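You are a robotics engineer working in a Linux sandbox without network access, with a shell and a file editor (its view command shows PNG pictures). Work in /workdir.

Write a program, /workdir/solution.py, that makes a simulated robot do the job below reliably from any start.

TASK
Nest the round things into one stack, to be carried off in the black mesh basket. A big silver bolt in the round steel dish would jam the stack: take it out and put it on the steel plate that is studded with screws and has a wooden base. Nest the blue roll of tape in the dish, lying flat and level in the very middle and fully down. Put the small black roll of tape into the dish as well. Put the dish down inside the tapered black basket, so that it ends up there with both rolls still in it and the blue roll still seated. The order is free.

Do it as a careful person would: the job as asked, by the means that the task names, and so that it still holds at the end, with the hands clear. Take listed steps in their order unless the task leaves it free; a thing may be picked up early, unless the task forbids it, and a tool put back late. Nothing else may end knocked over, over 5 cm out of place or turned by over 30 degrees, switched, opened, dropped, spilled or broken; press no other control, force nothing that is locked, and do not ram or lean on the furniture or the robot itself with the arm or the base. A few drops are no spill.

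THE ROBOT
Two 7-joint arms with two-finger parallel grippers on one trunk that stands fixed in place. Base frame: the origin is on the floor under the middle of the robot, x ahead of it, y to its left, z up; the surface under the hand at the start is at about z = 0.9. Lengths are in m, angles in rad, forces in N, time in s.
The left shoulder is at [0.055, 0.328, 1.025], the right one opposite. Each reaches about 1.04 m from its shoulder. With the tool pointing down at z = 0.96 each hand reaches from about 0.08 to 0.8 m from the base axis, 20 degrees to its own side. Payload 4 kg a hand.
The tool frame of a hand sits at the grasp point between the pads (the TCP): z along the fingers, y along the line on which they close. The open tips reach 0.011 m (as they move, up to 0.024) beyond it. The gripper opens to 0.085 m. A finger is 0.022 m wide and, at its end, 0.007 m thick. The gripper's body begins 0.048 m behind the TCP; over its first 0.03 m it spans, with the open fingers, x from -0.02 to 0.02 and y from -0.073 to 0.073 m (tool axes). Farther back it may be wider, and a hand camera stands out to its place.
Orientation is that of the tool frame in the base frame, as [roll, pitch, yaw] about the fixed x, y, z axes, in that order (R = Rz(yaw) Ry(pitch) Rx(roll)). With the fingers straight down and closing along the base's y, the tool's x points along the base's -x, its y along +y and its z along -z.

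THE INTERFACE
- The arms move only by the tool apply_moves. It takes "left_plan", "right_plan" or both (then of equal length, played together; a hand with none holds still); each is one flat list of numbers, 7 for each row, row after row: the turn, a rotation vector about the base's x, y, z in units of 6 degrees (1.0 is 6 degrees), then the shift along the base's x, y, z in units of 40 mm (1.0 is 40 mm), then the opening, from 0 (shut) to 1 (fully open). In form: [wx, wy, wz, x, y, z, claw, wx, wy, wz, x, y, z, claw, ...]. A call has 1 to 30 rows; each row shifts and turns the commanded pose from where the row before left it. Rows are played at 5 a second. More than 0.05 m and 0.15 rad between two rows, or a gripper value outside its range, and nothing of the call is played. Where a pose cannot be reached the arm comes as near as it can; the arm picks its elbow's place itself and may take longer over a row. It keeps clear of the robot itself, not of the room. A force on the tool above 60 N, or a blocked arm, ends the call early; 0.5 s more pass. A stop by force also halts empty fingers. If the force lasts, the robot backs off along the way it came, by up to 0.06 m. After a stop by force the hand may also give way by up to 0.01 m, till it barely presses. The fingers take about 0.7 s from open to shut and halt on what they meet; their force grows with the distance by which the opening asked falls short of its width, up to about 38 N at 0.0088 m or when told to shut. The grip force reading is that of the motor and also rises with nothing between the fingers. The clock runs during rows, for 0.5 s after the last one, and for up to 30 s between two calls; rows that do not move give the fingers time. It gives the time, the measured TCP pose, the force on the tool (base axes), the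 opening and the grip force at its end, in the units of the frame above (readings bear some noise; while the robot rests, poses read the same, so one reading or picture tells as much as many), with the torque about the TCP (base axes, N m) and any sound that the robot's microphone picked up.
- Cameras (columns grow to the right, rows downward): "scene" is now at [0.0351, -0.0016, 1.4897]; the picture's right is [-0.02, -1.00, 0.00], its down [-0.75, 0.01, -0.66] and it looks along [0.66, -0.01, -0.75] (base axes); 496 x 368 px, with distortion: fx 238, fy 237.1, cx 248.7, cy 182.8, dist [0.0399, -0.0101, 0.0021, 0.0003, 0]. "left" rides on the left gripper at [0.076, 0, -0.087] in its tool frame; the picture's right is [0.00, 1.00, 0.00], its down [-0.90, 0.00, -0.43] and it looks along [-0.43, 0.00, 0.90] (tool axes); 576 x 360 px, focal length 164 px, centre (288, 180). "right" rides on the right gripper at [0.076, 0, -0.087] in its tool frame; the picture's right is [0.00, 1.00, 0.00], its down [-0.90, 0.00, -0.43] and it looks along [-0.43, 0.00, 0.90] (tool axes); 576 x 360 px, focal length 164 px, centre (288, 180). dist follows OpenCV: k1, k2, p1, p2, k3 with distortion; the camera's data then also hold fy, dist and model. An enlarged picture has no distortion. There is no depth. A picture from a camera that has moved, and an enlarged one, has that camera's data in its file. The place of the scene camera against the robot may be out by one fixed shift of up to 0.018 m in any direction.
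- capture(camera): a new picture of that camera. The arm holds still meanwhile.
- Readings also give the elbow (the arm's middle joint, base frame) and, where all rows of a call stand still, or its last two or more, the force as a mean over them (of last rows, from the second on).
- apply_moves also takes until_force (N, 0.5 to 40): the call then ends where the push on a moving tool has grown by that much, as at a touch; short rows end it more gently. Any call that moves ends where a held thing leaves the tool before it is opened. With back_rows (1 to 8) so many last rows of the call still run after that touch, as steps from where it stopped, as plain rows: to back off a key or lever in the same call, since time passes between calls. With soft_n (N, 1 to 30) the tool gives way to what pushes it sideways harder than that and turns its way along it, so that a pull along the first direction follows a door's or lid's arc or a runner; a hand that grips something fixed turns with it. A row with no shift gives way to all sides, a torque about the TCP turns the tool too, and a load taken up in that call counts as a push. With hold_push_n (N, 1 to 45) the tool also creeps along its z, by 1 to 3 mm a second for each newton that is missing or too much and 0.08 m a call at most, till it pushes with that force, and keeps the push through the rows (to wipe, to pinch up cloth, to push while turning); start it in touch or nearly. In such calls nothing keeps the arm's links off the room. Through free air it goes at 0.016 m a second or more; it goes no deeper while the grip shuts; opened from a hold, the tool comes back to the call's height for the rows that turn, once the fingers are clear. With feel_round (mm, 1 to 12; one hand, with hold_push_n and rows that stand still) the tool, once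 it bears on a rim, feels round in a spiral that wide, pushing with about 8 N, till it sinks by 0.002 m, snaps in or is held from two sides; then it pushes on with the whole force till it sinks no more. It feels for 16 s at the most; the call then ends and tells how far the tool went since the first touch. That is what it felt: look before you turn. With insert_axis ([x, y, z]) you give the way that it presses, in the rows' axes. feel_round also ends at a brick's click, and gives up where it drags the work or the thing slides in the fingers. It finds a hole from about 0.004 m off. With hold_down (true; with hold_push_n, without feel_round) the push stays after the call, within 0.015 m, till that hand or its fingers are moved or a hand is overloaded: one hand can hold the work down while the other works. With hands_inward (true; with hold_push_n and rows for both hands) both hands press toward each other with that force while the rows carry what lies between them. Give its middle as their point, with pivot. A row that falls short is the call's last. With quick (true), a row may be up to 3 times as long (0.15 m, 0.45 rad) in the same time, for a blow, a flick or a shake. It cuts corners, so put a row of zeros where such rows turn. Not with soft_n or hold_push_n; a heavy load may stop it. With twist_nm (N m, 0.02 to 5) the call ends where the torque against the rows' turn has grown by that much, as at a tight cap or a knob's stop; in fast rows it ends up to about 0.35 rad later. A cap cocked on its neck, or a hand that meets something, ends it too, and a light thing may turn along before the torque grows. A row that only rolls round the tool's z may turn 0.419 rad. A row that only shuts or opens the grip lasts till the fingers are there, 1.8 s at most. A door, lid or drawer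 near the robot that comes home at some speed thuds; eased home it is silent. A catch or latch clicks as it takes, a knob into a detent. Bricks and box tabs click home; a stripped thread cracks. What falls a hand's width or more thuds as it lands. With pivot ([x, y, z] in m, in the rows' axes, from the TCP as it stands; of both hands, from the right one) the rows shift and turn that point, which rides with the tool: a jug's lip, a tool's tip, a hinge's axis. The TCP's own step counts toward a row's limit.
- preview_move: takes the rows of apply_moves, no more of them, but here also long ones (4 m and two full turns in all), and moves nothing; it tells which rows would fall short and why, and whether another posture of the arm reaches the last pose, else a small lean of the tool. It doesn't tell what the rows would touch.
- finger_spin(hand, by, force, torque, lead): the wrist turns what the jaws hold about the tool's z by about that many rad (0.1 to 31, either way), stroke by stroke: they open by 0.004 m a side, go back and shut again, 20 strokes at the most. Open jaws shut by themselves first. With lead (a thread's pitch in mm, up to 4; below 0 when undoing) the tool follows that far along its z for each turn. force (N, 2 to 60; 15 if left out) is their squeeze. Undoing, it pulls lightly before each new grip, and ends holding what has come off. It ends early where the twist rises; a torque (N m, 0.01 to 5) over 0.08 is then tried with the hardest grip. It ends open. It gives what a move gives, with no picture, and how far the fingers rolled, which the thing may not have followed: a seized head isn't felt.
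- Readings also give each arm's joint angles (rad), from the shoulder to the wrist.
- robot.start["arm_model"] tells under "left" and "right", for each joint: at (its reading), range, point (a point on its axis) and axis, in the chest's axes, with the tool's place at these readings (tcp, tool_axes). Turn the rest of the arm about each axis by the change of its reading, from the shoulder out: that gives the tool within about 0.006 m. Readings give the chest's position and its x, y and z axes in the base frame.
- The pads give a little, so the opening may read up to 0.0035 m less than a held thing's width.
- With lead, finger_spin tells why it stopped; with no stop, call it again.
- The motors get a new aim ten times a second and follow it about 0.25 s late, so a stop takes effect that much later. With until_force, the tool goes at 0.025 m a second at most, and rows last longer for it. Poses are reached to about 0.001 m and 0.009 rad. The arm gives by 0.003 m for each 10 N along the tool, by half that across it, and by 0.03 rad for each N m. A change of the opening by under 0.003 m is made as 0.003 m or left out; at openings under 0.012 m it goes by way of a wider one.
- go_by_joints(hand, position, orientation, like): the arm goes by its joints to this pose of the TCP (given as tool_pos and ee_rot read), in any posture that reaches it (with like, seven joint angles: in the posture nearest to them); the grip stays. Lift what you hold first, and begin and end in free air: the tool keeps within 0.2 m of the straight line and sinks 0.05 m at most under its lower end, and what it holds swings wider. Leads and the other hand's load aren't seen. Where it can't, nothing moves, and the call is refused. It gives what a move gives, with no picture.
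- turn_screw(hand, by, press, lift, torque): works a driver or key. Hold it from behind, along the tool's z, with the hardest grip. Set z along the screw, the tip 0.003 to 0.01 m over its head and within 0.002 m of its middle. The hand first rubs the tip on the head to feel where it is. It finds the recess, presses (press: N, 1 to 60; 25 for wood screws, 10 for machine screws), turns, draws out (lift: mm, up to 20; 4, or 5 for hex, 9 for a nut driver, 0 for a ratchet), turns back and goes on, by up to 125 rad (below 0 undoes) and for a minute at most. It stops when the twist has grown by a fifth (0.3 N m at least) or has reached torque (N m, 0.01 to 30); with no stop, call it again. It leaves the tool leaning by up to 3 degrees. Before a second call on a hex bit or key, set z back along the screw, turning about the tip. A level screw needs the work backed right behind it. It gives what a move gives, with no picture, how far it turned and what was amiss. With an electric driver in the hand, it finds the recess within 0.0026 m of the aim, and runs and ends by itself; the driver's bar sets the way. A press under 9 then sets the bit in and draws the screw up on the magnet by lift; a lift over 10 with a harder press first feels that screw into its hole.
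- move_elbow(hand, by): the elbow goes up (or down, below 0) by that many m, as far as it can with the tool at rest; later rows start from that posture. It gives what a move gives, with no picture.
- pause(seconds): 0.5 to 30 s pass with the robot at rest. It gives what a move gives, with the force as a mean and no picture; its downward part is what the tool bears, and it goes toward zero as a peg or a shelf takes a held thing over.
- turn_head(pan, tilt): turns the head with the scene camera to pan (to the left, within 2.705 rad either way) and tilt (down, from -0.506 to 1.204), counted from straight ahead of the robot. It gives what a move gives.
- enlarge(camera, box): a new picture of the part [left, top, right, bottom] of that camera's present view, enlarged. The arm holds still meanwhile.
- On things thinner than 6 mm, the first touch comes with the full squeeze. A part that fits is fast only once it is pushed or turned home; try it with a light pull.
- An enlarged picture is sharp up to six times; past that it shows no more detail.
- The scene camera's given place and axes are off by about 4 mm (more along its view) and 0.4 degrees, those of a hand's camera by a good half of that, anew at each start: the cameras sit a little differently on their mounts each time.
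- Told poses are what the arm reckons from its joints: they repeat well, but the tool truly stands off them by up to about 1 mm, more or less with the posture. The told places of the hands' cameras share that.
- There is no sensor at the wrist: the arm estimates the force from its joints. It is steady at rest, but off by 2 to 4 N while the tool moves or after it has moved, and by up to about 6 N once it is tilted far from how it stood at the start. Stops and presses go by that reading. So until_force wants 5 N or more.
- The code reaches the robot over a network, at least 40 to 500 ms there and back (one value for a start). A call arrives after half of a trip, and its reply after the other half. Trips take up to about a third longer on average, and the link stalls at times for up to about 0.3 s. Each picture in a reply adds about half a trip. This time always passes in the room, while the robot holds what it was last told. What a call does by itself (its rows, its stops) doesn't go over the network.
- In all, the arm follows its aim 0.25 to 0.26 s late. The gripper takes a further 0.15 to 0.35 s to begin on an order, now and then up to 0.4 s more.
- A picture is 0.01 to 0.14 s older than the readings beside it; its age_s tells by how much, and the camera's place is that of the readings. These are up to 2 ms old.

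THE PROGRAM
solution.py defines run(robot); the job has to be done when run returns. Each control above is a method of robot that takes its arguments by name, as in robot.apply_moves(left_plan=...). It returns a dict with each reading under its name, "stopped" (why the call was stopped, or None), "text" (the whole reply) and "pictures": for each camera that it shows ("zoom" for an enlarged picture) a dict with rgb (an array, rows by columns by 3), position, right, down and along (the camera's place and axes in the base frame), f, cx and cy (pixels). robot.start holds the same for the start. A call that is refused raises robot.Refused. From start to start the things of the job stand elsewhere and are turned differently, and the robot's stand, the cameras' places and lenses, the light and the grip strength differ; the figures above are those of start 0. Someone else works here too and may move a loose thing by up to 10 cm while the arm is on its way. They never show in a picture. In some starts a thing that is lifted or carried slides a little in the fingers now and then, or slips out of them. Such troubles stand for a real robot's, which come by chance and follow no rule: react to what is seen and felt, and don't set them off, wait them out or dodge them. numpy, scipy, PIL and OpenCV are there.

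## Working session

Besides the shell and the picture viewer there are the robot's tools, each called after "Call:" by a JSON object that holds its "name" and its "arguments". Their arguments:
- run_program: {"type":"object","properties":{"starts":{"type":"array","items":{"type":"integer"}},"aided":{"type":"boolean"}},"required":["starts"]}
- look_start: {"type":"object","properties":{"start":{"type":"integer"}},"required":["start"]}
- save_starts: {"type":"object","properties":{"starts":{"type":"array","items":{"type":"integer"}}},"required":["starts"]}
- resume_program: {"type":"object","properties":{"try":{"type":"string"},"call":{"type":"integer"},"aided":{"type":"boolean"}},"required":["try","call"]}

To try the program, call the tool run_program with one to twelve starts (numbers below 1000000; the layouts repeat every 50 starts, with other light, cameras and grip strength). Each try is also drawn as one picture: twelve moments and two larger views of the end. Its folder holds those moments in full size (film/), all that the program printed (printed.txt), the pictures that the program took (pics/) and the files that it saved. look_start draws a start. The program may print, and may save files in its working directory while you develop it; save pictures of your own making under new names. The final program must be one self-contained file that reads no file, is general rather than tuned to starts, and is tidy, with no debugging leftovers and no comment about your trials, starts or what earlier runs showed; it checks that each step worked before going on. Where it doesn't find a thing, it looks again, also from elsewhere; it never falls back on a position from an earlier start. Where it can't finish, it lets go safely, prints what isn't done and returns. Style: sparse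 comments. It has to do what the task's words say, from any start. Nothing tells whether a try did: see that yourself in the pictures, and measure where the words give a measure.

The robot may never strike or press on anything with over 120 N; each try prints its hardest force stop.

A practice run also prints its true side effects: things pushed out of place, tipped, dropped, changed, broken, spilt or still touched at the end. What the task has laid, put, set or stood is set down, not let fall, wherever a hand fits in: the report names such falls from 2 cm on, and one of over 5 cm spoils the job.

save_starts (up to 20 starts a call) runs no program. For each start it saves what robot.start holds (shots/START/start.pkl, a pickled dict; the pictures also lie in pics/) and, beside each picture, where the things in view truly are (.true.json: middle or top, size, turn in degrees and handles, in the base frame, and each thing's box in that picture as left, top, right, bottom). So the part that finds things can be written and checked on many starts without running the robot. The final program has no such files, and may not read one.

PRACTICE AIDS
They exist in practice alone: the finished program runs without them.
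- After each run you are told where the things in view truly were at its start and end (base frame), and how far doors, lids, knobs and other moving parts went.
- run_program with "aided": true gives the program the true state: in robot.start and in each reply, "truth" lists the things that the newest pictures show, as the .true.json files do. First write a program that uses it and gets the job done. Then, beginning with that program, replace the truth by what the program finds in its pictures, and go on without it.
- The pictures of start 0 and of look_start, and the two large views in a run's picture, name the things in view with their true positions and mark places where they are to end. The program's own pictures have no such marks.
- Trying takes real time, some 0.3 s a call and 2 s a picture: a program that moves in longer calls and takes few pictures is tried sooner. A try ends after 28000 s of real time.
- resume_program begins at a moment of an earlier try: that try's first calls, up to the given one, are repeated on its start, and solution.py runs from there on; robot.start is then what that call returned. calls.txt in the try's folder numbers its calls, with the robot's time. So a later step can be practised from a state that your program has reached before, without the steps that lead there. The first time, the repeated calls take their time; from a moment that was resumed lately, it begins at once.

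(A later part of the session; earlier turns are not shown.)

```bash
cd /workdir; cat src/a_base.py src/b_plan.py
```

```text
"""Bolt onto the test plate, dish into the basket, then both rolls into the dish."""
from collections import namedtuple
from functools import partial
from itertools import product

import cv2
import numpy as np
from scipy.spatial.transform import Rotation

TABLE = 0.9
UP = np.array([0.0, 0.0, 1.0])
EMPTY, FULL_OPEN = 0.0012, 0.085
FINGER_WIDTH = 0.022
FOREARM = 0.045
WRIST_TO_TCP = 0.3095
EASY_STRETCH, MAX_STRETCH = 0.7, 0.722

Round = namedtuple("Round", "radius bore height")
SHAPES = {
    "blue": Round(0.055, 0.038, 0.025),
    "black": Round(0.031, 0.0175, 0.019),
    "dish": Round(0.075, 0.063, 0.042),
}
BOLT_WIDTH, BOLT_LENGTH, THREAD_PITCH = 0.01, 0.058, 0.0015
DISH_FLOOR = 0.014
DISH_FLARE = np.radians(18)
BASKET_FOOT, BASKET_MOUTH, BASKET_TOP = 0.104, 0.126, TABLE + 0.29
BASKET_FLOOR = TABLE + 0.004
LEDGE_WIDTH, LEDGE_TOP = 0.015, TABLE + 0.018
PLATE, PLATE_TOP = np.array([0.19, 0.1]), TABLE + 0.026
NAMES = {"bolt": "bolt", "plate": "steel plate", "dish": "dish", "basket": "basket",
         "blue": "blue roll", "black": "black roll"}


class Trouble(Exception):
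    """A step did not work; it may be tried again."""


# ---------------------------------------------------------------- geometry

def unit(v):
    v = np.asarray(v, float)
    return v / np.linalg.norm(v)


def heading(angle):
    return np.array([np.cos(angle), np.sin(angle), 0.0])


def bearing(v):
    return np.arctan2(v[1], v[0])


def at_height(p, z):
    return np.array([p[0], p[1], z])


def apart(a, b):
    return np.hypot(a[0] - b[0], a[1] - b[1])


def beyond(points, centre, lane, size):
    """How far points lie outside a level rectangle, along and across its lane."""
    return abs((points - centre) @ np.column_stack([lane, np.cross(UP, lane)])) - size / 2


def turn(vector):
    return Rotation.from_rotvec(vector).as_matrix()


def turn_between(a, b):
    return Rotation.from_matrix(b @ np.swapaxes(a, -1, -2)).as_rotvec()


def near_pose(a, b, distance, angle):
    return np.linalg.norm(a[0] - b[0]) < distance and np.linalg.norm(turn_between(a[1], b[1])) < angle


def tool_axes(azimuth, tilt=0.0, spin=0.0):
    """Fingers down, swung out by tilt toward azimuth; with no spin the camera is on top."""
    out = heading(azimuth)
    side = np.cross(out, UP)
    return turn(side * tilt) @ np.column_stack([out, side, -UP]) @ turn(UP * spin)


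def circle(centre, radius, count):
    a = np.arange(count) * 2 * np.pi / count
    return np.asarray(centre) + radius * np.column_stack([np.cos(a), np.sin(a), 0 * a])


def grid(*axes):
    return np.stack(np.meshgrid(*axes, indexing="ij"), -1).reshape(-1, len(axes))


def tip_reach(opening):
    """How far the finger tips stand beyond the TCP."""
    return np.sqrt(0.0575 ** 2 - (opening / 2 - 0.0055) ** 2) - 0.033


# ---------------------------------------------------------------- arm model and clearance

def hand_balls(opening):
    """The hand as balls (x, y, z, radius) in the tool frame: fingers, and the rest."""
    half, tip, part = opening / 2, tip_reach(opening), opening / FULL_OPEN
    pivot = np.array([half + 0.024, tip - 0.047])
    knuckle = np.array([0.054 + 0.006 * part, -0.06 - 0.022 * part])
    fingers = [(0.0, half + 0.006, tip - 0.018, 0.01), (0.0, half + 0.008, tip - 0.036, 0.012)]
    body = [(0.0, 0.02, -0.07, 0.022), (-0.045, 0.014, -0.087, 0.011), (-0.045, 0.014, -0.108, 0.011),
            (0.055, 0.032, -0.148, 0.015)]
    for x in (-1, 1):
        fingers.append((0.007 * x, half + 0.0035, tip - 0.004, 0.004))
        body += [(0.007 * x, *pivot, 0.008), (0.011 * x, *knuckle, 0.008),
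                 (0.01 * x, *(pivot + knuckle) / 2, 0.008)]
    middle = [(0.08, 0.0, -0.094, 0.021), (0.06, 0.0, -0.148, 0.018), (0.0, 0.0, -0.27, 0.05),
              (0.0, 0.0, -WRIST_TO_TCP, 0.058)]
    middle += [(0.0, 0.0, -z, 0.039) for z in (0.115, 0.145, 0.175, 0.205, 0.235)]
    mirror = [1, -1, 1, 1]
    fingers, body = np.array(fingers), np.array(body)
    return np.vstack([fingers, fingers * mirror]), np.vstack([body, body * mirror, middle])


def loaded(opening, load=None):
    return np.vstack(hand_balls(opening) + (() if load is None else (load,)))


def load_balls(name, foot, position, axes):
    """A round thing that stands level at foot, as balls in the frame of a tool pose."""
    shape = SHAPES[name]
    top = circle(foot + UP * (shape.height - 0.004), shape.radius - 0.004, 20)
    if name == "dish":
        bottom = circle(foot + UP * (DISH_FLOOR + 0.001), shape.bore - 0.002, 20)
    else:
        bottom = circle(foot + UP * 0.004, shape.radius - 0.004, 20)
    points = (np.vstack([top, bottom]) - position) @ axes
    return np.column_stack([points, np.full(len(points), 0.004)])


def place_balls(balls, position, axes):
    return position[..., None, :] + balls[:, :3] @ np.swapaxes(axes, -1, -2)


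def basket_gap(points, radii, basket):
    r = np.hypot(points[..., 0] - basket[0], points[..., 1] - basket[1]) - BASKET_FOOT
    z = points[..., 2] - TABLE
    dr, dz = BASKET_MOUTH - BASKET_FOOT, BASKET_TOP - TABLE
    s = np.clip((r * dr + z * dz) / (dr * dr + dz * dz), 0, 1)
    return (np.hypot(r - s * dr, z - s * dz) - radii).min(-1) - 0.003


def trunk_gap(points, radii):
    return (np.hypot(points[..., 0], np.maximum(abs(points[..., 1]) - 0.05, 0)) - 0.09 - radii).min(-1)


# A rectangle, grown all round by the radius.
Block = namedtuple("Block", "centre lane size radius top")


def low_gap(points, radii, blocks, floor=TABLE):
    """Clearance from the table and from the low things on it."""
    gap = points[..., 2] - floor
    for centre, lane, size, radius, top in blocks:
        r = np.linalg.norm(np.maximum(beyond(points, centre, lane, size), 0), axis=-1) - radius
        gap = np.minimum(gap, np.hypot(np.maximum(r, 0), np.maximum(points[..., 2] - top, 0)))
    return (gap - radii).min(-1)


class Chain:
    """Kinematics of one arm, for many joint vectors at once."""

    def __init__(self, start, side):
        model = start["arm_model"][side]
        chest, origin = np.array(start["chest axes"]).T, np.array(start["chest position"])
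        self.zero = np.array(model["at"])
        self.low, self.high = np.array(model["range"]).T
        self.points = np.array(model["point"]) @ chest.T + origin
        self.axes = np.array([unit(chest @ a) for a in model["axis"]])
        self.cross = np.array([np.cross(np.eye(3), a) for a in self.axes])
        self.tcp = chest @ model["tcp"] + origin
        self.tool = Rotation.from_matrix(chest @ np.array(model["tool_axes"]).T).as_matrix()
        self.shoulder = self.points[1]

    def forward(self, q):
        rot, shift = np.broadcast_to(np.eye(3), (len(q), 3, 3)), 0.0
        points, axes = [], []
        for point, axis, k, d in zip(self.points, self.axes, self.cross, (q - self.zero).T[..., None, None]):
            points.append(rot @ point + shift)
            axes.append(rot @ axis)
            rot = rot @ (np.eye(3) + np.sin(d) * k + (1 - np.cos(d)) * (k @ k))
            shift = points[-1] - rot @ point
        return rot @ self.tcp + shift, rot @ self.tool, np.stack(points, 1), np.stack(axes, 1)

    def follow(self, q, position, axes, rounds=2):
        """Least joint motion to the given poses, which is how the arm itself moves."""
        for _ in range(rounds):
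            tcp, tool, points, spins = self.forward(q)
            error = np.hstack([position - tcp, turn_between(tool, axes)])
            jt = np.concatenate([np.cross(spins, tcp[:, None] - points), spins], 2)
            gram = np.swapaxes(jt, 1, 2) @ jt + 2e-5 * np.eye(6)
            step = (jt @ np.linalg.solve(gram, error[..., None]))[..., 0]
            q = q + step * (0.4 / np.maximum(0.4, abs(step).max(1)))[:, None]
        return q

    def stretch(self, position, axes):
        return np.linalg.norm(position - WRIST_TO_TCP * axes[..., 2] - self.shoulder, axis=-1)

    def wrist_bend(self, position, axes):
        """The angle between forearm and tool with the elbow up."""
        line = position - WRIST_TO_TCP * axes[..., 2] - self.shoulder
        length = np.linalg.norm(line, axis=-1)
        upper, fore = np.linalg.norm(self.points[[3, 5]] - self.points[[1, 3]], axis=1)
        at_wrist = np.arccos(np.clip((length ** 2 + fore ** 2 - upper ** 2) / (2 * length * fore), -1, 1))
        return np.arcsin(line[..., 2] / length) - at_wrist - np.arcsin(np.clip(axes[..., 2, 2], -1, 1))

    def rehearse(self, q, routes, basket, balls):
        """Plays routes (equally long lists of poses) in the model.

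        Gives the clearance on each leg of each route (-1 where the arm can't follow) and the last joints.
        """
        q = np.tile(q, (len(routes), 1))
        gaps = []
        start, start_axes = self.forward(q)[:2]
        shares = np.array([0.15, 0.3, 0.45, 0.6, 0.8, 1.0])[:, None]
        radii = np.r_[balls[:, 3], [FOREARM] * 5, 0.065]
        for leg in zip(*routes):
            goal, goal_axes = np.array([p for p, _ in leg]), np.array([a for _, a in leg])
            swing = turn_between(start_axes, goal_axes)
            steps = 2 + int(max(np.linalg.norm(goal - start, axis=1).mean() / 0.02, abs(swing).max() / 0.15))
            gap = np.ones(len(routes))
            for s in np.arange(1, steps + 1) / steps:
                position, axes = start + s * (goal - start), turn(s * swing) @ start_axes
                before, q = q, self.follow(q, position, axes)
                tcp, _, joints, _ = self.forward(q)
                forearm = joints[:, None, 5] + shares * (joints[:, None, 3] - joints[:, None, 5])
                points = np.concatenate([place_balls(balls, position, axes), forearm], 1)
                gap = np.min([gap, basket_gap(points, radii, basket), trunk_gap(points, radii)], 0)
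                stuck = ((q < self.low + 0.06) | (q > self.high - 0.06)).any(1)
                stuck |= (np.linalg.norm(tcp - position, axis=1) > 0.003) | (abs(q - before).max(1) > 0.6)
                stuck |= self.stretch(position, axes) > MAX_STRETCH + 0.008
                gap[stuck | (forearm[:, :, 2].min(1) < TABLE + 0.12)] = -1
            gaps.append(gap)
            start, start_axes = goal, goal_axes
        return np.array(gaps).T, q


# ---------------------------------------------------------------- planning

Grasp = namedtuple("Grasp", "position axes opening width rise cost")


# offset: from the roll's middle along the closing line; depth: of the finger's lowest corner.
Pinch = namedtuple("Pinch", "offset opening width depth cost")
FETCHING = {
    "blue": [Pinch(side * 0.046, 0.044, 0.02, 0.019, 0.0) for side in (-1, 1)],
    "black": [Pinch(0.0, FULL_OPEN, 0.062, 0.015, 0.0),
              *(Pinch(side * 0.0228, 0.03, 0.0165, 0.0105, 0.8) for side in (-1, 1))],
}
NESTING = {
    "blue": [Pinch(side * 0.046, 0.038, 0.02, 0.015, 0.0) for side in (-1, 1)],
    "black": [Pinch(0.0, FULL_OPEN, 0.062, 0.0095, 0.0)],
}
IN_THE_HOLE = Pinch(0.0, 0.014, 0.014, 0.013, 0.0)
NESTING_TILTS = np.radians(np.arange(3, 22, 3))


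def roll_grasps(name, foot, pinches, tilts):
    """Pinches across the whole roll or on its wall, the tool swung out about the closing line."""
    for azimuth in np.radians(np.arange(-120, 121, 4)):
        for tilt in tilts:
            axes = tool_axes(azimuth, tilt)
            for offset, opening, width, depth, cost in pinches:
                behind = depth * np.tan(tilt)
                ahead = min(depth / np.tan(max(tilt, 0.01)), FINGER_WIDTH * np.cos(tilt))
                corner = foot + axes[:, 1] * offset + UP * (SHAPES[name].height - depth)
                corner += heading(azimuth) * (behind - ahead) * (0.5 if offset or tilt < 0.4 else 0.25)
                position = corner + axes[:, 0] * FINGER_WIDTH / 2 - axes[:, 2] * tip_reach(width)
                yield Grasp(position, axes, opening, width, depth + 0.012, cost + tilt)


def nudges(foot, goal, axes):
    """Where finger tips in the blue roll's hole end when they have pushed it from foot to goal."""
    way, opening = unit(goal - foot), 0.024
    corners = grid([-FINGER_WIDTH / 2, FINGER_WIDTH / 2], [-opening / 2 - 0.007, opening / 2 + 0.007])
    for grasp in roll_grasps("blue", goal, [Pinch(0.0, opening, opening, 0.011, 0.0)], NESTING_TILTS):
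        across = grasp.axes[:, 1]
        ahead = corners @ [np.cross(UP, across) @ way, across @ way]
        stroke = min(np.sqrt(SHAPES["blue"].bore ** 2 - (corners ** 2).sum(1) + ahead ** 2) - ahead)
        yield grasp._replace(position=grasp.position + way * (stroke - 0.0037),
                             cost=grasp.cost + np.linalg.norm(turn_between(axes, grasp.axes)))


def dish_grasps(foot):
    """Pinches on the rim with the pads along the flared wall."""
    shape = SHAPES["dish"]
    for azimuth in np.radians(np.arange(0, 360, 7.5)):
        rim = foot - heading(azimuth) * (shape.radius - 0.0025) + UP * shape.height
        for spin in (-np.pi / 2, np.pi / 2):
            square = tool_axes(azimuth, DISH_FLARE, spin)
            for pitch in (0.0, -0.2, 0.2):
                axes = square @ turn([0, pitch, 0])
                depth = 0.021 - FINGER_WIDTH / 2 * abs(np.sin(pitch))
                position = rim + square[:, 2] * depth - axes[:, 2] * tip_reach(0.005)
                yield Grasp(position, axes, 0.028, 0.005, 0.032, 2 * abs(pitch))


def bolt_grasps(foot, direction, ground):
    """Pinches across the shank or, for a bolt that lies close by something, from end to end."""
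    pinches = [(direction, 0.0, 0.018, BOLT_WIDTH, 0.6)]
    pinches += [(direction, off, 0.03, BOLT_WIDTH, 60 * abs(off)) for off in (0, -0.009, 0.009, -0.018, 0.018)]
    pinches += [(np.cross(UP, direction), off, FULL_OPEN, BOLT_LENGTH, 1 + 60 * abs(off))
                for off in (0, -0.005, 0.005, -0.009, 0.009)]
    leans = [(0.0, 0.0), *product(np.radians(np.arange(0, 360, 15)), np.radians([4, 8, 12, 16, 20, 25, 30, 36]))]
    for (lane, off, opening, width, cost), flip in product(pinches, (0, np.pi)):
        place = at_height(foot + lane * off, ground(foot + lane * off))
        for azimuth, tilt in leans:
            axes = tool_axes(azimuth, tilt, azimuth - bearing(lane) - flip)
            slant = abs(axes[2, 1])
            if slant < 0.3 and slant * width < 0.004:
                rise = 0.0022 + FINGER_WIDTH / 2 * abs(axes[2, 0]) + (width / 2 + 0.011) * slant
                position = place + UP * rise - heading(azimuth) * 0.004 * np.tan(tilt) - axes[:, 2] * tip_reach(width)
                yield Grasp(position, axes, opening, width, 0.035, cost + 2 * tilt + 3 * slant)


def finger_tips(grasp):
    middle = grasp.position + grasp.axes[:, 2] * tip_reach(grasp.opening)
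    return middle + np.outer([-0.5, 0.5], grasp.axes[:, 1] * grasp.opening)


def shunning(grasp, bumps, blind):
    """The grasp, dearer the more it is like one where the fingers did no good or the camera saw nothing."""
    cost = grasp.cost
    for tips in bumps:
        nearest = np.linalg.norm(finger_tips(grasp)[:, None, :2] - tips[:, :2], axis=2).min(1)
        cost += np.exp(-nearest / 0.01).sum()
    for other in blind:
        if apart(grasp.position, other.position) < 0.05:
            cost += np.exp(-np.linalg.norm(grasp.axes[:, 0] - other.axes[:, 0]) ** 2)
    return grasp._replace(cost=cost)


class Hold(namedtuple("Hold", "name grasp foot")):
    """A thing in the hand: the grasp that took it, and where it stood then."""

    def foot_at(self, position, axes):
        return position + axes @ self.grasp.axes.T @ (self.foot - self.grasp.position)

    def standing(self, spot, angle, cost=0.0):
        """The hand's pose once the thing stands at spot, turned by angle."""
        swing = turn(UP * angle)
        return self.grasp._replace(position=spot + swing @ (self.grasp.position - self.foot),
                                   axes=swing @ self.grasp.axes, opening=self.grasp.width, cost=cost)


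def within_reach(chain, position, axes):
    """The pose with the tool swung outward as far as the arm's length asks for."""
    side = np.cross(heading(bearing(position - chain.shoulder)), UP)
    options = turn(side * np.radians(np.arange(0, 61, 3))[:, None]) @ axes
    return position, options[np.argmin(np.maximum(chain.stretch(position, options), EASY_STRETCH))]


def approach(chain, grasp, basket):
    """The poses that lead to a grasp or a set-down: a stand-off to look from, one just above, and itself."""
    position, axes = grasp.position, grasp.axes
    over = position + UP * grasp.rise
    away = heading(bearing(position - 0.12 * axes[:, 2] - basket)) * (0.02 if apart(position, basket) < 0.27 else 0.0)
    return [within_reach(chain, over - axes[:, 2] * 0.04 + UP * 0.02 + away, axes), (over, axes), (position, axes)]


def detours(chain, start, goal, basket, count):
    """Triples of via poses between two poses, the plainest first."""
    rng = np.random.default_rng(count)
    swing = turn_between(start[1], goal[1])
    low, high = np.maximum(sorted([start[0][2], goal[0][2]]), TABLE + 0.12)
    yield [(at_height(start[0] + s * (goal[0] - start[0]), high), turn(swing * s) @ start[1]) for s in (0.3, 0.5, 0.7)]
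    for i in range(1, count):
        scatter = rng.uniform(-1, 1, (3, 3)) * min(1, (i - 1) / 5)
        ends = []
        for (position, axes), noise in zip((start, goal), scatter):
            back = np.clip(position[0] - 0.45, 0, 0.12)
            clear = -axes[:, 2] + 0.25 * heading(bearing(position - 0.12 * axes[:, 2] - basket)) + 0.3 * noise
            position = position + back * clear
            ends.append((at_height(position, np.clip(position[2], TABLE + 0.13, high + 0.1)), axes))
        weight = np.maximum([ends[0][0][0] - 0.4, ends[1][0][0] - 0.4], 0.02)
        hub = np.array([0.4, np.average([ends[0][0][1], ends[1][0][1]], weights=weight), 0.3 * low + 0.7 * high + 0.07])
        hub += scatter[2] * [0.12, 0.15, 0.06]
        plain = tool_axes(bearing(hub - chain.shoulder), np.radians(15))
        yield [ends[0], (hub, plain if i % 2 else turn(swing / 2) @ start[1]), ends[1]]


def best_route(chain, q, endings, costs, basket, balls, need, tries):
    """The best way from joints q through one of the endings (lists of poses): its index, poses and clearance."""
    start = tuple(v[0] for v in chain.forward(q[None])[:2])
    index, routes, prices = [], [], []
    for i, (ending, cost) in enumerate(zip(endings, costs)):
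        for vias in detours(chain, start, ending[0], basket, tries):
            vias = [within_reach(chain, *via) for via in vias]
            corners = np.array([p for p, _ in [start] + vias + ending[:1]])
            index.append(i)
            routes.append(vias + ending)
            prices.append(cost + np.linalg.norm(np.diff(corners, axis=0), axis=1).sum())
    gaps, last = chain.rehearse(q, routes, basket, balls)
    gap = gaps.min(1)
    merit = 20 * np.minimum(gap, 0.04) + 20 * np.minimum(gaps[:, 1:3].min(1), 0.05) - prices - 0.1 * abs(last[:, 6])
    merit[gap < need] = -np.inf
    best = int(np.argmax(merit))
    return (index[best], routes[best], gap[best]) if np.isfinite(merit[best]) else None


def rank_grasps(chain, grasps, basket, blocks, need):
    """The grasps that are in reach and leave room for the hand and forearm, as (price, grasp), best first."""
    rated = []
    for opening in {g.opening for g in grasps}:
        group = [g for g in grasps if g.opening == opening]
        position, axes = np.array([g.position for g in group]), np.array([g.axes for g in group])
        fingers, body = hand_balls(opening)
        tips, points = place_balls(fingers, position, axes), place_balls(body, position, axes)
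        wrist = position - WRIST_TO_TCP * axes[:, :, 2]
        forearm = wrist[:, None] + np.array([[0.08], [0.16], [0.24]]) * (chain.shoulder + UP * 0.3 - wrist)[:, None]
        room = np.min([basket_gap(points, body[:, 3], basket), basket_gap(tips, fingers[:, 3], basket),
                       basket_gap(forearm, FOREARM, basket), trunk_gap(points, body[:, 3]),
                       low_gap(points, body[:, 3], blocks), low_gap(tips, fingers[:, 3], blocks, -np.inf)], 0)
        rise = np.array([g.rise for g in group])[:, None] * UP
        room = np.minimum(room, basket_gap(points + rise[:, None], body[:, 3], basket))
        stretch = np.maximum(chain.stretch(position, axes), chain.stretch(position + rise, axes))
        offset = position - chain.shoulder
        skew = 1 - (offset[:, :2] * axes[:, :2, 2]).sum(1) / np.hypot(*offset[:, :2].T)
        twist = 1 - (offset[:, :2] * axes[:, :2, 0]).sum(1) / np.hypot(*offset[:, :2].T)
        price = np.array([g.cost for g in group]) - 30 * np.minimum(room, 0.03) + 0.5 * skew + 0.1 * twist
        price += 15 * np.maximum(stretch - EASY_STRETCH, 0)
        rated += [(p, g) for p, g, ok in zip(price, group, (room > need) & (stretch < MAX_STRETCH)) if ok]
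    return sorted(rated, key=lambda item: item[0])


Plan = namedtuple("Plan", "grasp route price")


def plan_grasp(chain, q, grasps, basket, blocks, load=None, need=0.006):
    """The best of the grasps that the arm can get to from joints q."""
    rated = rank_grasps(chain, grasps, basket, blocks, need)
    best = None
    for batch, tries in ((rated[:12], 6), (rated[:24], 25), (rated[24::1 + len(rated) // 50], 12)):
        for opening in {g.opening for _, g in batch}:
            group = [(p, g) for p, g in batch if g.opening == opening]
            found = best_route(chain, q, [approach(chain, g, basket) for _, g in group], [p for p, _ in group],
                               basket, loaded(opening, load), need, tries)
            if found:
                price, grasp = group[found[0]]
                plan = Plan(grasp, found[1], price - 30 * min(found[2], 0.03))
                best = plan if best is None or plan.price < best.price else best
        if best and best.price < rated[0][0] - 0.6:
            break
    return best


def basket_descent(chain, basket, balls, position, axes):
    """Poses from above the basket's mouth down to the given one, leaning as far as the reach needs."""
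    out = heading(bearing(basket - chain.shoulder))
    side = np.cross(out, UP)
    changes = np.meshgrid(np.arange(-3, 4) * 0.004, np.arange(-2, 3) * 0.004,
                          np.radians(np.arange(0, 13, 2)), np.radians([-3, 0, 3]))
    ahead, aside, pitch, roll = np.reshape(changes, (4, -1, 1))
    shifts, swings = UP * 0.035 + ahead * out + aside * side, turn(pitch * side + roll * out)
    effort = (0.08 * np.hypot(ahead, aside) + 0.01 * np.hypot(pitch, roll))[:, 0]
    poses = [(position, axes)]
    while place_balls(balls, *poses[0])[:, 2].min() < BASKET_TOP + 0.03:
        places, axes = poses[0][0] + shifts, swings @ poses[0][1]
        merit = np.minimum(basket_gap(place_balls(balls, places, axes), balls[:, 3], basket), 0.025) - effort
        merit -= 3 * np.maximum(chain.stretch(places, axes) - EASY_STRETCH, 0)
        merit -= 0.5 * np.maximum(chain.wrist_bend(places, axes) - 1.85, 0)
        best = np.argmax(merit)
        poses.insert(0, (places[best], axes[best]))
    return poses


def home_pose(chain):
    out = np.sign(chain.shoulder[1]) * np.radians(35)
    return at_height(chain.shoulder + heading(out) * 0.38, TABLE + 0.22), tool_axes(out)


def home_joints(chain):
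    seed = np.array([[-np.radians(35), 0.2, 0.0, 1.5, 0.0, 1.4, 0.0]])
    return chain.follow(seed, *(v[None] for v in home_pose(chain)), 20)[0]
```

```bash
cd /workdir; cat src/c_cam.py; cat ex/dev.py; cat ex/g_tail.py
```

```text
# ---------------------------------------------------------------- pictures

VIEW_AXES = ("right", "down", "along")
HEAD_TILT = 0.87
# For each pan of the head: squares (x, y, half side) to search for the round things, and for the plate.
SCENE_VIEWS = [
    (0.0, ([(0.75, 0.24, 0.26), (0.75, -0.2, 0.26)], [(0.33, 0.13, 0.24)])),
    (0.0, ([(0.35, 0.22, 0.24), (0.35, -0.22, 0.24)], [(0.45, 0.0, 0.4)])),
    (0.6, ([(0.7, 0.6, 0.3)], [(0.35, 0.5, 0.3)])),
    (-0.6, ([(0.7, -0.6, 0.3)], [(0.35, -0.5, 0.3)])),
]
SCOUTING = [np.array([x, y, TABLE]) for x, y in product((0.63, 0.86, 0.38), (0.1, 0.38, -0.2, -0.5))]
Sighting = namedtuple("Sighting", "foot facing quality")
# grain: the pitch of the first search; turns: the headings to try; least: the agreement that counts as found;
# faint: the same for a thing that is just where it should be, and may be largely hidden.
Look = namedtuple("Look", "radius height grain turns least faint")
LOOKS = {
    "bolt": Look(0.03, 0.02, 0.001, range(0, 180, 3), 0.43, 0.33),
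    "plate": Look(0.11, 0.03, 0.008, range(0, 180, 8), 0.48, 0.29),
    "dish": Look(0.075, 0.042, 0.003, None, 0.23, 0.15),
    "basket": Look(0.13, 0.29, 0.005, None, 0.17, 0.08),
    "blue": Look(0.055, 0.025, 0.004, None, 0.33, 0.19),
    "black": Look(0.031, 0.019, 0.0025, None, 0.26, 0.16),
    "fingers": Look(0.048, 0.0, 0.0015, None, 0.3, 0.18),
}
# At the points, the channel should be higher on the side `high` than on the side `low`.
Cue = namedtuple("Cue", "channel points low high exact")


def project(camera, points):
    offset = np.asarray(points) - camera["position"]
    depth = np.maximum(offset @ camera["along"], 1e-3)
    return np.stack([camera["cx"] + camera["f"] * (offset @ camera["right"]) / depth,
                     camera["cy"] + camera["f"] * (offset @ camera["down"]) / depth], -1)


def shifted(camera, shift):
    return dict(camera, position=camera["position"] + shift)


def seen_from(camera, position, axes):
    turned = {key: camera[key] @ axes for key in VIEW_AXES}
    return dict(camera, position=(camera["position"] - position) @ axes, **turned)


def outline(name, foot, margin):
    return np.vstack([circle(foot + UP * z, LOOKS[name].radius + margin, 12) for z in (0, LOOKS[name].height)])


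def blurred(image, sigma):
    return cv2.GaussianBlur(image, (0, 0), max(sigma, 0.4))


def channel(picture, name, sigma):
    """Brightness or warmth of colour, scaled so that a clear edge changes it by one or more."""
    red, green, blue = np.moveaxis(blurred(picture["rgb"].astype(np.float32) + 10, sigma), 2, 0)
    return 6 * np.log(red + green + blue) if name == "light" else 7 * np.log(red / blue)


def edge(name, points, normals, exact=True):
    return [Cue(name, points, -normals, normals, exact)]


def ridge(name, points, normals):
    return [Cue(name, points, side * normals, 0 * normals, True) for side in (-1.5, 1.5)]


def finger_cues(count):
    """The edges of the fully open fingers, in the tool frame."""
    x, y, z = FINGER_WIDTH / 2, FULL_OPEN / 2, tip_reach(FULL_OPEN)
    lines = [("light", (x, y + 0.0015, z), (x, y + 0.0015, z - 0.036), (0, 1, 0)),
             ("light", (x, y + 0.007, z - 0.018), (x, y + 0.007, z - 0.036), (0, -1, 0)),
             ("warm", (x, y + 0.007, z), (x, y + 0.007, z - 0.01), (0, 1, 0)),
             ("warm", (x, y + 0.001, z), (x, y + 0.006, z), (1, 0, 0)),
             ("light", (x, y, z), (-x, y, z), (0, -1, 0)),
             ("light", (-x, y, z), (-x, y, z - 0.02), (0, -1, 0))]
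    mirror = np.repeat([[1, 1, 1], [1, -1, 1]], count, 0)
    return [edge(name, np.tile(np.linspace(a, b, count), (2, 1)) * mirror, normal * mirror)[0]
            for name, a, b, normal in lines]


def cues_for(name, eye, count):
    """What shows a thing that stands at the origin to a camera at eye."""
    out = circle(np.zeros(3), 1.0, count)

    def ring(radius, height):
        return radius * out + UP * np.reshape(height, (-1, 1))

    def silhouette(radius, height):
        return ring(radius, height * (out @ eye < radius))

    def sides(xs, y, z):
        normals = np.repeat([[0, 1.0, 0], [0, -1.0, 0]], len(xs), 0)
        return np.outer(np.tile(xs, 2), [1, 0, 0]) + y * normals + UP * z, normals

    if name == "fingers":
        return finger_cues(count // 6)
    if name == "blue":
        return edge("warm", ring(0.0411, 0.025), -out) + edge("warm", silhouette(0.055, 0.025), out, False)
    if name == "black":
        return (edge("light", ring(0.0208, 0.019), -out) + edge("warm", ring(0.0208, 0.019), -out)
                + edge("light", ring(0.0177, 0.019), out, False) + edge("warm", silhouette(0.031, 0.019), out, False))
    if name == "dish":
        return (ridge("light", ring(0.0741, 0.041), out) + edge("light", ring(0.0748, 0.041), -out)
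                + edge("warm", ring(0.0748, 0.041), out, False) + edge("light", ring(0.063, DISH_FLOOR), -out, False))
    if name == "basket":
        band = 0.014 * (out @ eye > 0.13)
        return (edge("light", ring(0.13, 0.287 - band), out) + edge("light", ring(0.124, 0.273 + band), -out)
                + edge("warm", silhouette(0.104, 0.018), out))
    along, across = np.linspace(-0.45, 0.45, count // 3), [1, 0, 2]
    long = sides(along * PLATE[0], PLATE[1] / 2, PLATE_TOP - TABLE)
    short = sides(along * PLATE[1], PLATE[0] / 2, PLATE_TOP - TABLE)
    return edge("warm", *long) + edge("warm", short[0][:, across], short[1][:, across])


def agreement(picture, images, cues, reach, feet, yaw):
    """How well the picture shows the cues, from -1 to 1, for each of the feet."""
    view = np.array([picture[key] for key in VIEW_AXES])
    centres = ((feet - picture["position"]) @ view.T).astype(np.float32).T[:, :, None]
    total = 0.0
    for cue in cues:
        values = []
        for side in (cue.low, cue.high):
            x, y, z = centres + (view @ turn(UP * yaw) @ (cue.points + reach * side).T).astype(np.float32)[:, None]
            zoom = float(picture["f"]) / np.maximum(z, 1e-3)
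            values.append(cv2.remap(images[cue.channel], x * zoom + float(picture["cx"] - 0.5),
                                    y * zoom + float(picture["cy"] - 0.5), cv2.INTER_LINEAR, borderValue=np.nan))
        rise = np.nan_to_num(values[1] - values[0])
        total = total + (rise / (abs(rise) + 1)).mean(1)
    return total / len(cues)


def lookup(picture, image, points, border=cv2.BORDER_CONSTANT):
    pixels = (project(picture, points) - 0.5).astype(np.float32)
    return cv2.remap(image, pixels, None, cv2.INTER_CUBIC, borderMode=border)


def refine(name, picture, images, reaches, foot, yaw, ranged):
    """Fits the thing's place on ever finer grids; where ranged, its size in the picture gives its height."""
    look = LOOKS[name]
    for level, stride, count in ((0, 0.5, 2), (1, 0.8, 3), (2, 0.8, 7), (2, 0.25, 3), (2, 0.07, 3)):
        eye = picture["position"] - foot
        cues = cues_for(name, eye, 72)
        near = stride * reaches[level] * np.arange(-count, count + 1)
        closer = (eye - UP * look.height) / look.radius
        feet = foot + grid(near, near, near if ranged else [0.0]) @ [[1, 0, 0], [0, 1, 0], closer]
        yaws = yaw + near / look.radius if look.turns else [0.0]
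        fitted = [cue for cue in cues if cue.exact or level < 2]
        fits = np.array([agreement(picture, images[level], fitted, reaches[level], feet, yaw) for yaw in yaws])
        i, j = np.unravel_index(fits.argmax(), fits.shape)
        foot, yaw = feet[j], yaws[i]
    quality = agreement(picture, images[1], cues, reaches[1], foot[None], yaw)[0]
    return Sighting(foot, heading(yaw) if look.turns else None, quality)


def find(name, picture, guess, span):
    """The thing within span of the guess, or None."""
    look = LOOKS[name]
    distance = max((guess + UP * look.height - picture["position"]) @ picture["along"], 0.08)
    pixel = distance / picture["f"]
    close = np.linalg.norm(guess - picture["position"]) < 0.58
    ranged = not close if name == "basket" else close and not look.turns
    rough = name in SHAPES and not close
    reaches = np.geomspace(look.grain, look.grain if rough else min(1.2 * pixel, look.grain), 3)
    cues = cues_for(name, picture["position"] - guess, 24 if span > 0.1 else 48)
    keys = {cue.channel for cue in cues}
    images = [{key: channel(picture, key, 0.45 * reach / pixel) for key in keys} for reach in reaches]

    steps = np.arange(-span, span + 1e-6, look.grain)
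    rises = steps[::2] if name == "fingers" else [0.0, 0.012, 0.024] if ranged and span < 0.1 else [0.0]
    feet = guess + grid(steps, steps, rises)
    yaws = np.radians(look.turns or [0])
    scores = np.hstack([[agreement(picture, images[0], cues, look.grain, part, yaw) for yaw in yaws]
                        for part in np.array_split(feet, 1 + len(feet) // 4000)])
    peaks, sightings = scores.max(0), []
    while len(sightings) < 4 and peaks.max() > max(0.5 * look.least, 0.7 * scores.max()):
        best = peaks.argmax()
        peaks[np.linalg.norm(feet[:, :2] - feet[best, :2], axis=1) < 2.5 * look.grain] = -1
        sightings.append(refine(name, picture, images, reaches, feet[best], yaws[scores[:, best].argmax()], ranged))
    best = max((s for s in sightings if abs(s.foot[2] - guess[2]) < 0.055), key=lambda s: s.quality, default=None)
    expected = best and span < 0.1 and apart(best.foot, guess) < 0.015
    return best if best and best.quality > (look.faint if expected else look.least) else None


def find_bolt(picture, guess, span):
    """The clearest band of ribs at the pitch of the bolt's thread, sought in a top view."""
    cell, rim = LOOKS["bolt"].grain, 30
    half = round(span / cell) + rim + 5
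    steps = np.arange(-3 * half, 3 * half) * cell / 3
    points = guess + grid(steps, steps, [0.008]).reshape(len(steps), -1, 3)
    light = lookup(picture, np.log(picture["rgb"].mean(2, dtype=np.float32) + 20), points, cv2.BORDER_REPLICATE)
    spectrum = np.fft.fft2(light - light.mean()) / 9
    band = np.fft.ifftshift(np.arange(-half, half))
    bell = np.exp(-0.5 * (band[:, None] ** 2 + band ** 2) / (0.32 * half) ** 2)
    sightings = []
    for yaw in np.radians(LOOKS["bolt"].turns):
        i, j, _ = np.round(heading(yaw) * 2 * half * cell / THREAD_PITCH).astype(int)
        ribs = abs(np.fft.ifft2(spectrum[np.ix_(band + i, band + j)] * bell))
        ribs = cv2.warpAffine(ribs, cv2.getRotationMatrix2D((half, half), -np.degrees(yaw), 1), ribs.shape)
        # Edges and letters are short along the heading and drop out.
        ribs = np.log(blurred(cv2.morphologyEx(ribs, cv2.MORPH_OPEN, np.ones((19, 1))), 1) + 0.005)
        rise = cv2.blur(ribs, (5, 1)) - [np.roll(ribs, flank, 1) for flank in (-9, 9)]
        rise /= abs(rise) + 1
        _, quality, _, (v, u) = cv2.minMaxLoc(cv2.blur(rise.mean(0) + rise.min(0), (1, 49))[rim:-rim, rim:-rim] / 2)
        foot = guess + turn(UP * yaw) @ [u + rim - half, v + rim - half, 0] * cell
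        sightings.append(Sighting(foot, heading(yaw), quality))
    return max(sightings, key=lambda s: s.quality)


def sunk(picture, point, height):
    """The point moved along the camera's ray to this height."""
    ray = point - picture["position"]
    return point + ray * (height - point[2]) / ray[2]


def free_spots(scene, name, foot):
    """Places on the table, and how much bare room each leaves round the thing that was taken up at foot."""
    look = LOOKS[name]
    pitch = 0.005
    xs, ys = np.arange(0.51, 1.0, pitch), np.arange(-0.6, 0.5, pitch)
    spots = grid(xs, ys, [TABLE])
    top = lookup(scene, np.log(blurred(scene["rgb"].astype(np.float32), 1.0) + 10), spots.reshape(len(xs), len(ys), 3))
    change = top - np.median(top[: len(xs) // 2, len(ys) // 2:], axis=(0, 1))
    bare = (np.ptp(change, axis=2) < 0.17) & (abs(change.mean(2)) < 0.35)
    if foot[2] < TABLE + 0.002:
        for height in np.linspace(0, look.height, 4):
            rays = spots + (scene["position"] - spots) * height / (scene["position"][2] - TABLE) - foot
            bare |= np.hypot(*rays.T[:2]).reshape(bare.shape) < look.radius + 0.02
    room = cv2.distanceTransform(np.pad(bare, 1).astype(np.uint8), cv2.DIST_L2, 5)[1:-1, 1:-1].ravel()
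    return spots, pitch * room - look.radius




# ======== development wrapper
import pickle
np.set_printoptions(precision=4,suppress=True,linewidth=200)
TRUE={'bolt':"ten millimetre bolt",'plate':"steel test plate",'blue':"masking tape",'dish':"steel parts dish",'black':"insulating tape",'basket':"waste paper basket"}
TR={}; LOG=[]; OUT=[]; J=[None]
def say(*a): OUT.append(f"{J[0].link.readings['t']:6.1f} "+' '.join(str(x) for x in a))
def _note(r):
    for t in r.get('truth') or []:
        for k,n in TRUE.items():
            if t['name']==n: TR[k]=dict(t,t=r.get('t'))
    for p in (r.get('pictures') or {}).values(): p['truth']={k:TR[k] for k,n in TRUE.items() if any(t['name']==n for t in r.get('truth') or [])}
_call=Link.call
def call(s,control,**a):
    r=_call(s,control,**a); _note(r)
    if r.get('stopped'): say('STOP',r['stopped'][:75],s.readings['left_tool_pos'],s.readings['right_tool_pos'])
    h=[l for l in r['text'].split('\n') if 'heard' in l]
    if h: say(h)
    return r
Link.call=call
_look=Arm.look
def look(s,points): return dict(_look(s,points),hand=(*s.pose,s.gap),side=s.side,held=s.hold and s.hold.name,lens_error=s.lens_error)
Arm.look=look
HH={'bolt':.009,'plate':.016,'blue':.0125,'black':.0095,'dish':.021,'basket':.145}
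_find=find
def find(name,picture,guess,span):
    s=_find(name,picture,guess,span); t=picture['truth'].get(name); H='hand' in picture
    LOG.append(dict(name=name,pic=picture,guess=np.array(guess),span=span-.03*H,held=picture.get('held'),known={k:np.array(v) for k,v in J[0].at.items()},found=s and (s.foot.copy(),s.facing,s.quality),t=J[0].link.readings['t']))
    if s or H: say('find',len(LOG)-1,name,'H' if H else 'S',s and s.foot,s and round(s.quality,2),*(['| err',(s.foot+UP*HH[name]-t['centre']).round(4)*1e3 if s else t['centre'],t['tilt']] if t else []))
    return s
_fb=find_bolt
def find_bolt(picture,guess,span):
    s=_fb(picture,guess,span); t=picture['truth'].get('bolt')
    LOG.append(dict(name='bolt',pic=picture,guess=np.array(guess),span=span-.03,held=picture.get('held'),known={k:np.array(v) for k,v in J[0].at.items()},found=(s.foot.copy(),s.facing,s.quality),t=J[0].link.readings['t']))
    say('find',len(LOG)-1,'bolt',s.foot,round(s.quality,2),*(['| err',(s.foot+UP*.009-t['centre']).round(3)*1e3,round((np.degrees(bearing(s.facing))-t['yaw']+90)%180-90)] if t else []))
    return s
def _trace(cls,name,after=lambda s,r,*a:''):
    f=getattr(cls,name)
    def g(s,*a,**k):
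        r=f(s,*a,**k); say(name,after(s,r,*a)); return r
    setattr(cls,name,g)
_trace(Arm,'feel',lambda s,r,*a:f"{s.side} short {r:.4f} F {s.reading('ft_force')} o {s.gap}")
_trace(Job,'pinch',lambda s,r,arm,*a:f"{a[0]} o {arm.gap} {arm.reading('finger_force')}")
_trace(Job,'check_hold',lambda s,r,arm:f"o {arm.gap}")
_trace(Job,'stand_off',lambda s,r,arm,p:f"{arm.side} az {np.degrees(bearing(p.grasp.axes[:,2])):.0f} tilt {np.degrees(np.arccos(min(1,-p.grasp.axes[2,2]))):.0f} o {p.grasp.opening:.3f} price {p.price:.2f}")
_trace(Job,'nest_grasps',lambda s,r,*n:f"{r[0][0].offset} tilt {np.degrees(r[0][1]):.0f} az {np.degrees(bearing(r[0][2].axes[:,2])):.0f}")
_trace(Job,'nudge_blue',lambda s,r,x:f'extra {x:.4f} short {r:.4f}')
_print=print
def print(*a): say('PRINT',*a); _print(*a)
def run(robot):
    _note(robot.start); J[0]=j=Job(robot)
    try: j.do()
    finally:
        if TR: j.link.call('capture',camera='scene')
        pickle.dump(LOG,open('log.pkl','wb')); open('trace.txt','w').write('\n'.join(OUT)+'\n')
        for l in OUT:
            if 'STOP' in l and 'as was' not in l and 'changed by' not in l: _print(l)

_find2=find
def find(name,picture,guess,span):
    s=_find2(name,picture,guess,span) if name!='bolt' else None
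    if name=='bolt':
        t=picture['truth'].get(name)
        LOG.append(dict(name=name,pic=picture,guess=np.array(guess),span=span-.03,held=picture.get('held'),known={k:np.array(v) for k,v in J[0].at.items()},found=None,t=J[0].link.readings['t']))
        t=TR['bolt']
        return Sighting(at_height(t['centre'],t['foot_top_z'][0]),heading(np.radians(t['yaw'])),1)
    return s
_n=Job.note
def note(s,name,sighting,slack):
    _n(s,name,sighting,slack)
    if name=='bolt': s.at[name]=sighting.foot
Job.note=note
def run(robot):
    _note(robot.start); J[0]=j=Job(robot); arm=j.left
    try:
        j.get_ready(); j.locate('plate'); j.locate('dish')
        rng=np.random.default_rng(int(j.at['plate'][0]*1e5))
        j.note('bolt',find('bolt',j.scene,np.zeros(3),0),0); LOG.pop()
        for k in range(9):
            try:
                j.take(arm,'bolt',lambda: bolt_grasps(j.at['bolt'],j.facing['bolt']))
                lane=j.facing['plate']; side=np.cross(UP,lane); u=rng.uniform()
                if u<.5:
                    c=rng.uniform(-1,1,2); c[rng.integers(2)]=rng.choice([-1,1]); c=c*(PLATE_BASE/2+rng.uniform(-.025,.012))
                    target=j.at['plate']+c[0]*lane+c[1]*side
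                    if target[0]<j.at['plate'][0]: target=j.at['plate']-c[0]*lane-c[1]*side
                elif u<.8: target=j.at['dish']+heading(rng.uniform(1.5,4.7))*rng.uniform(.02,.09)
                else: target=j.at['dish']+rng.uniform(.3,1)*(j.at['plate']-j.at['dish'])+heading(np.pi/2)*rng.uniform(-.08,.08)
                j.back_out(arm)
                ax=tool_axes(bearing(target-arm.chain.shoulder)+rng.uniform(-.8,.8))
                j.travel(arm,[within_reach(arm.chain,at_height(target,TABLE+rng.uniform(.07,.15)),ax)],1)
                arm.release(.03); j.link.call('pause',seconds=2); j.link.call('capture',camera='left')
            except Trouble as e:
                say('TROUBLE',e); arm.release(.03); j.back_out(arm); j.link.call('capture',camera='left')
            t=TR['bolt']; say('BOLT',t['centre'],t['yaw'],t['tilt'],t['foot_top_z'])
            if t['centre'][2]<.89: break
            for n in range(2):
                p=at_height(np.array(t['centre'])+np.r_[rng.uniform(-.06,.06,2),0],t['foot_top_z'][0])
                try:
                    if j.hover(arm,p):
                        j.spot(arm,'bolt',p,.04); j.spot(arm,'bolt',p,.1)
                        j.note('bolt',j.spot(arm,'bolt',at_height(t['centre'],p[2]),.01),0)
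                except Trouble as e: say('TROUBLE',e)
    finally:
        pickle.dump(LOG,open('log.pkl','wb')); open('trace.txt','w').write('\n'.join(OUT)+'\n')
```

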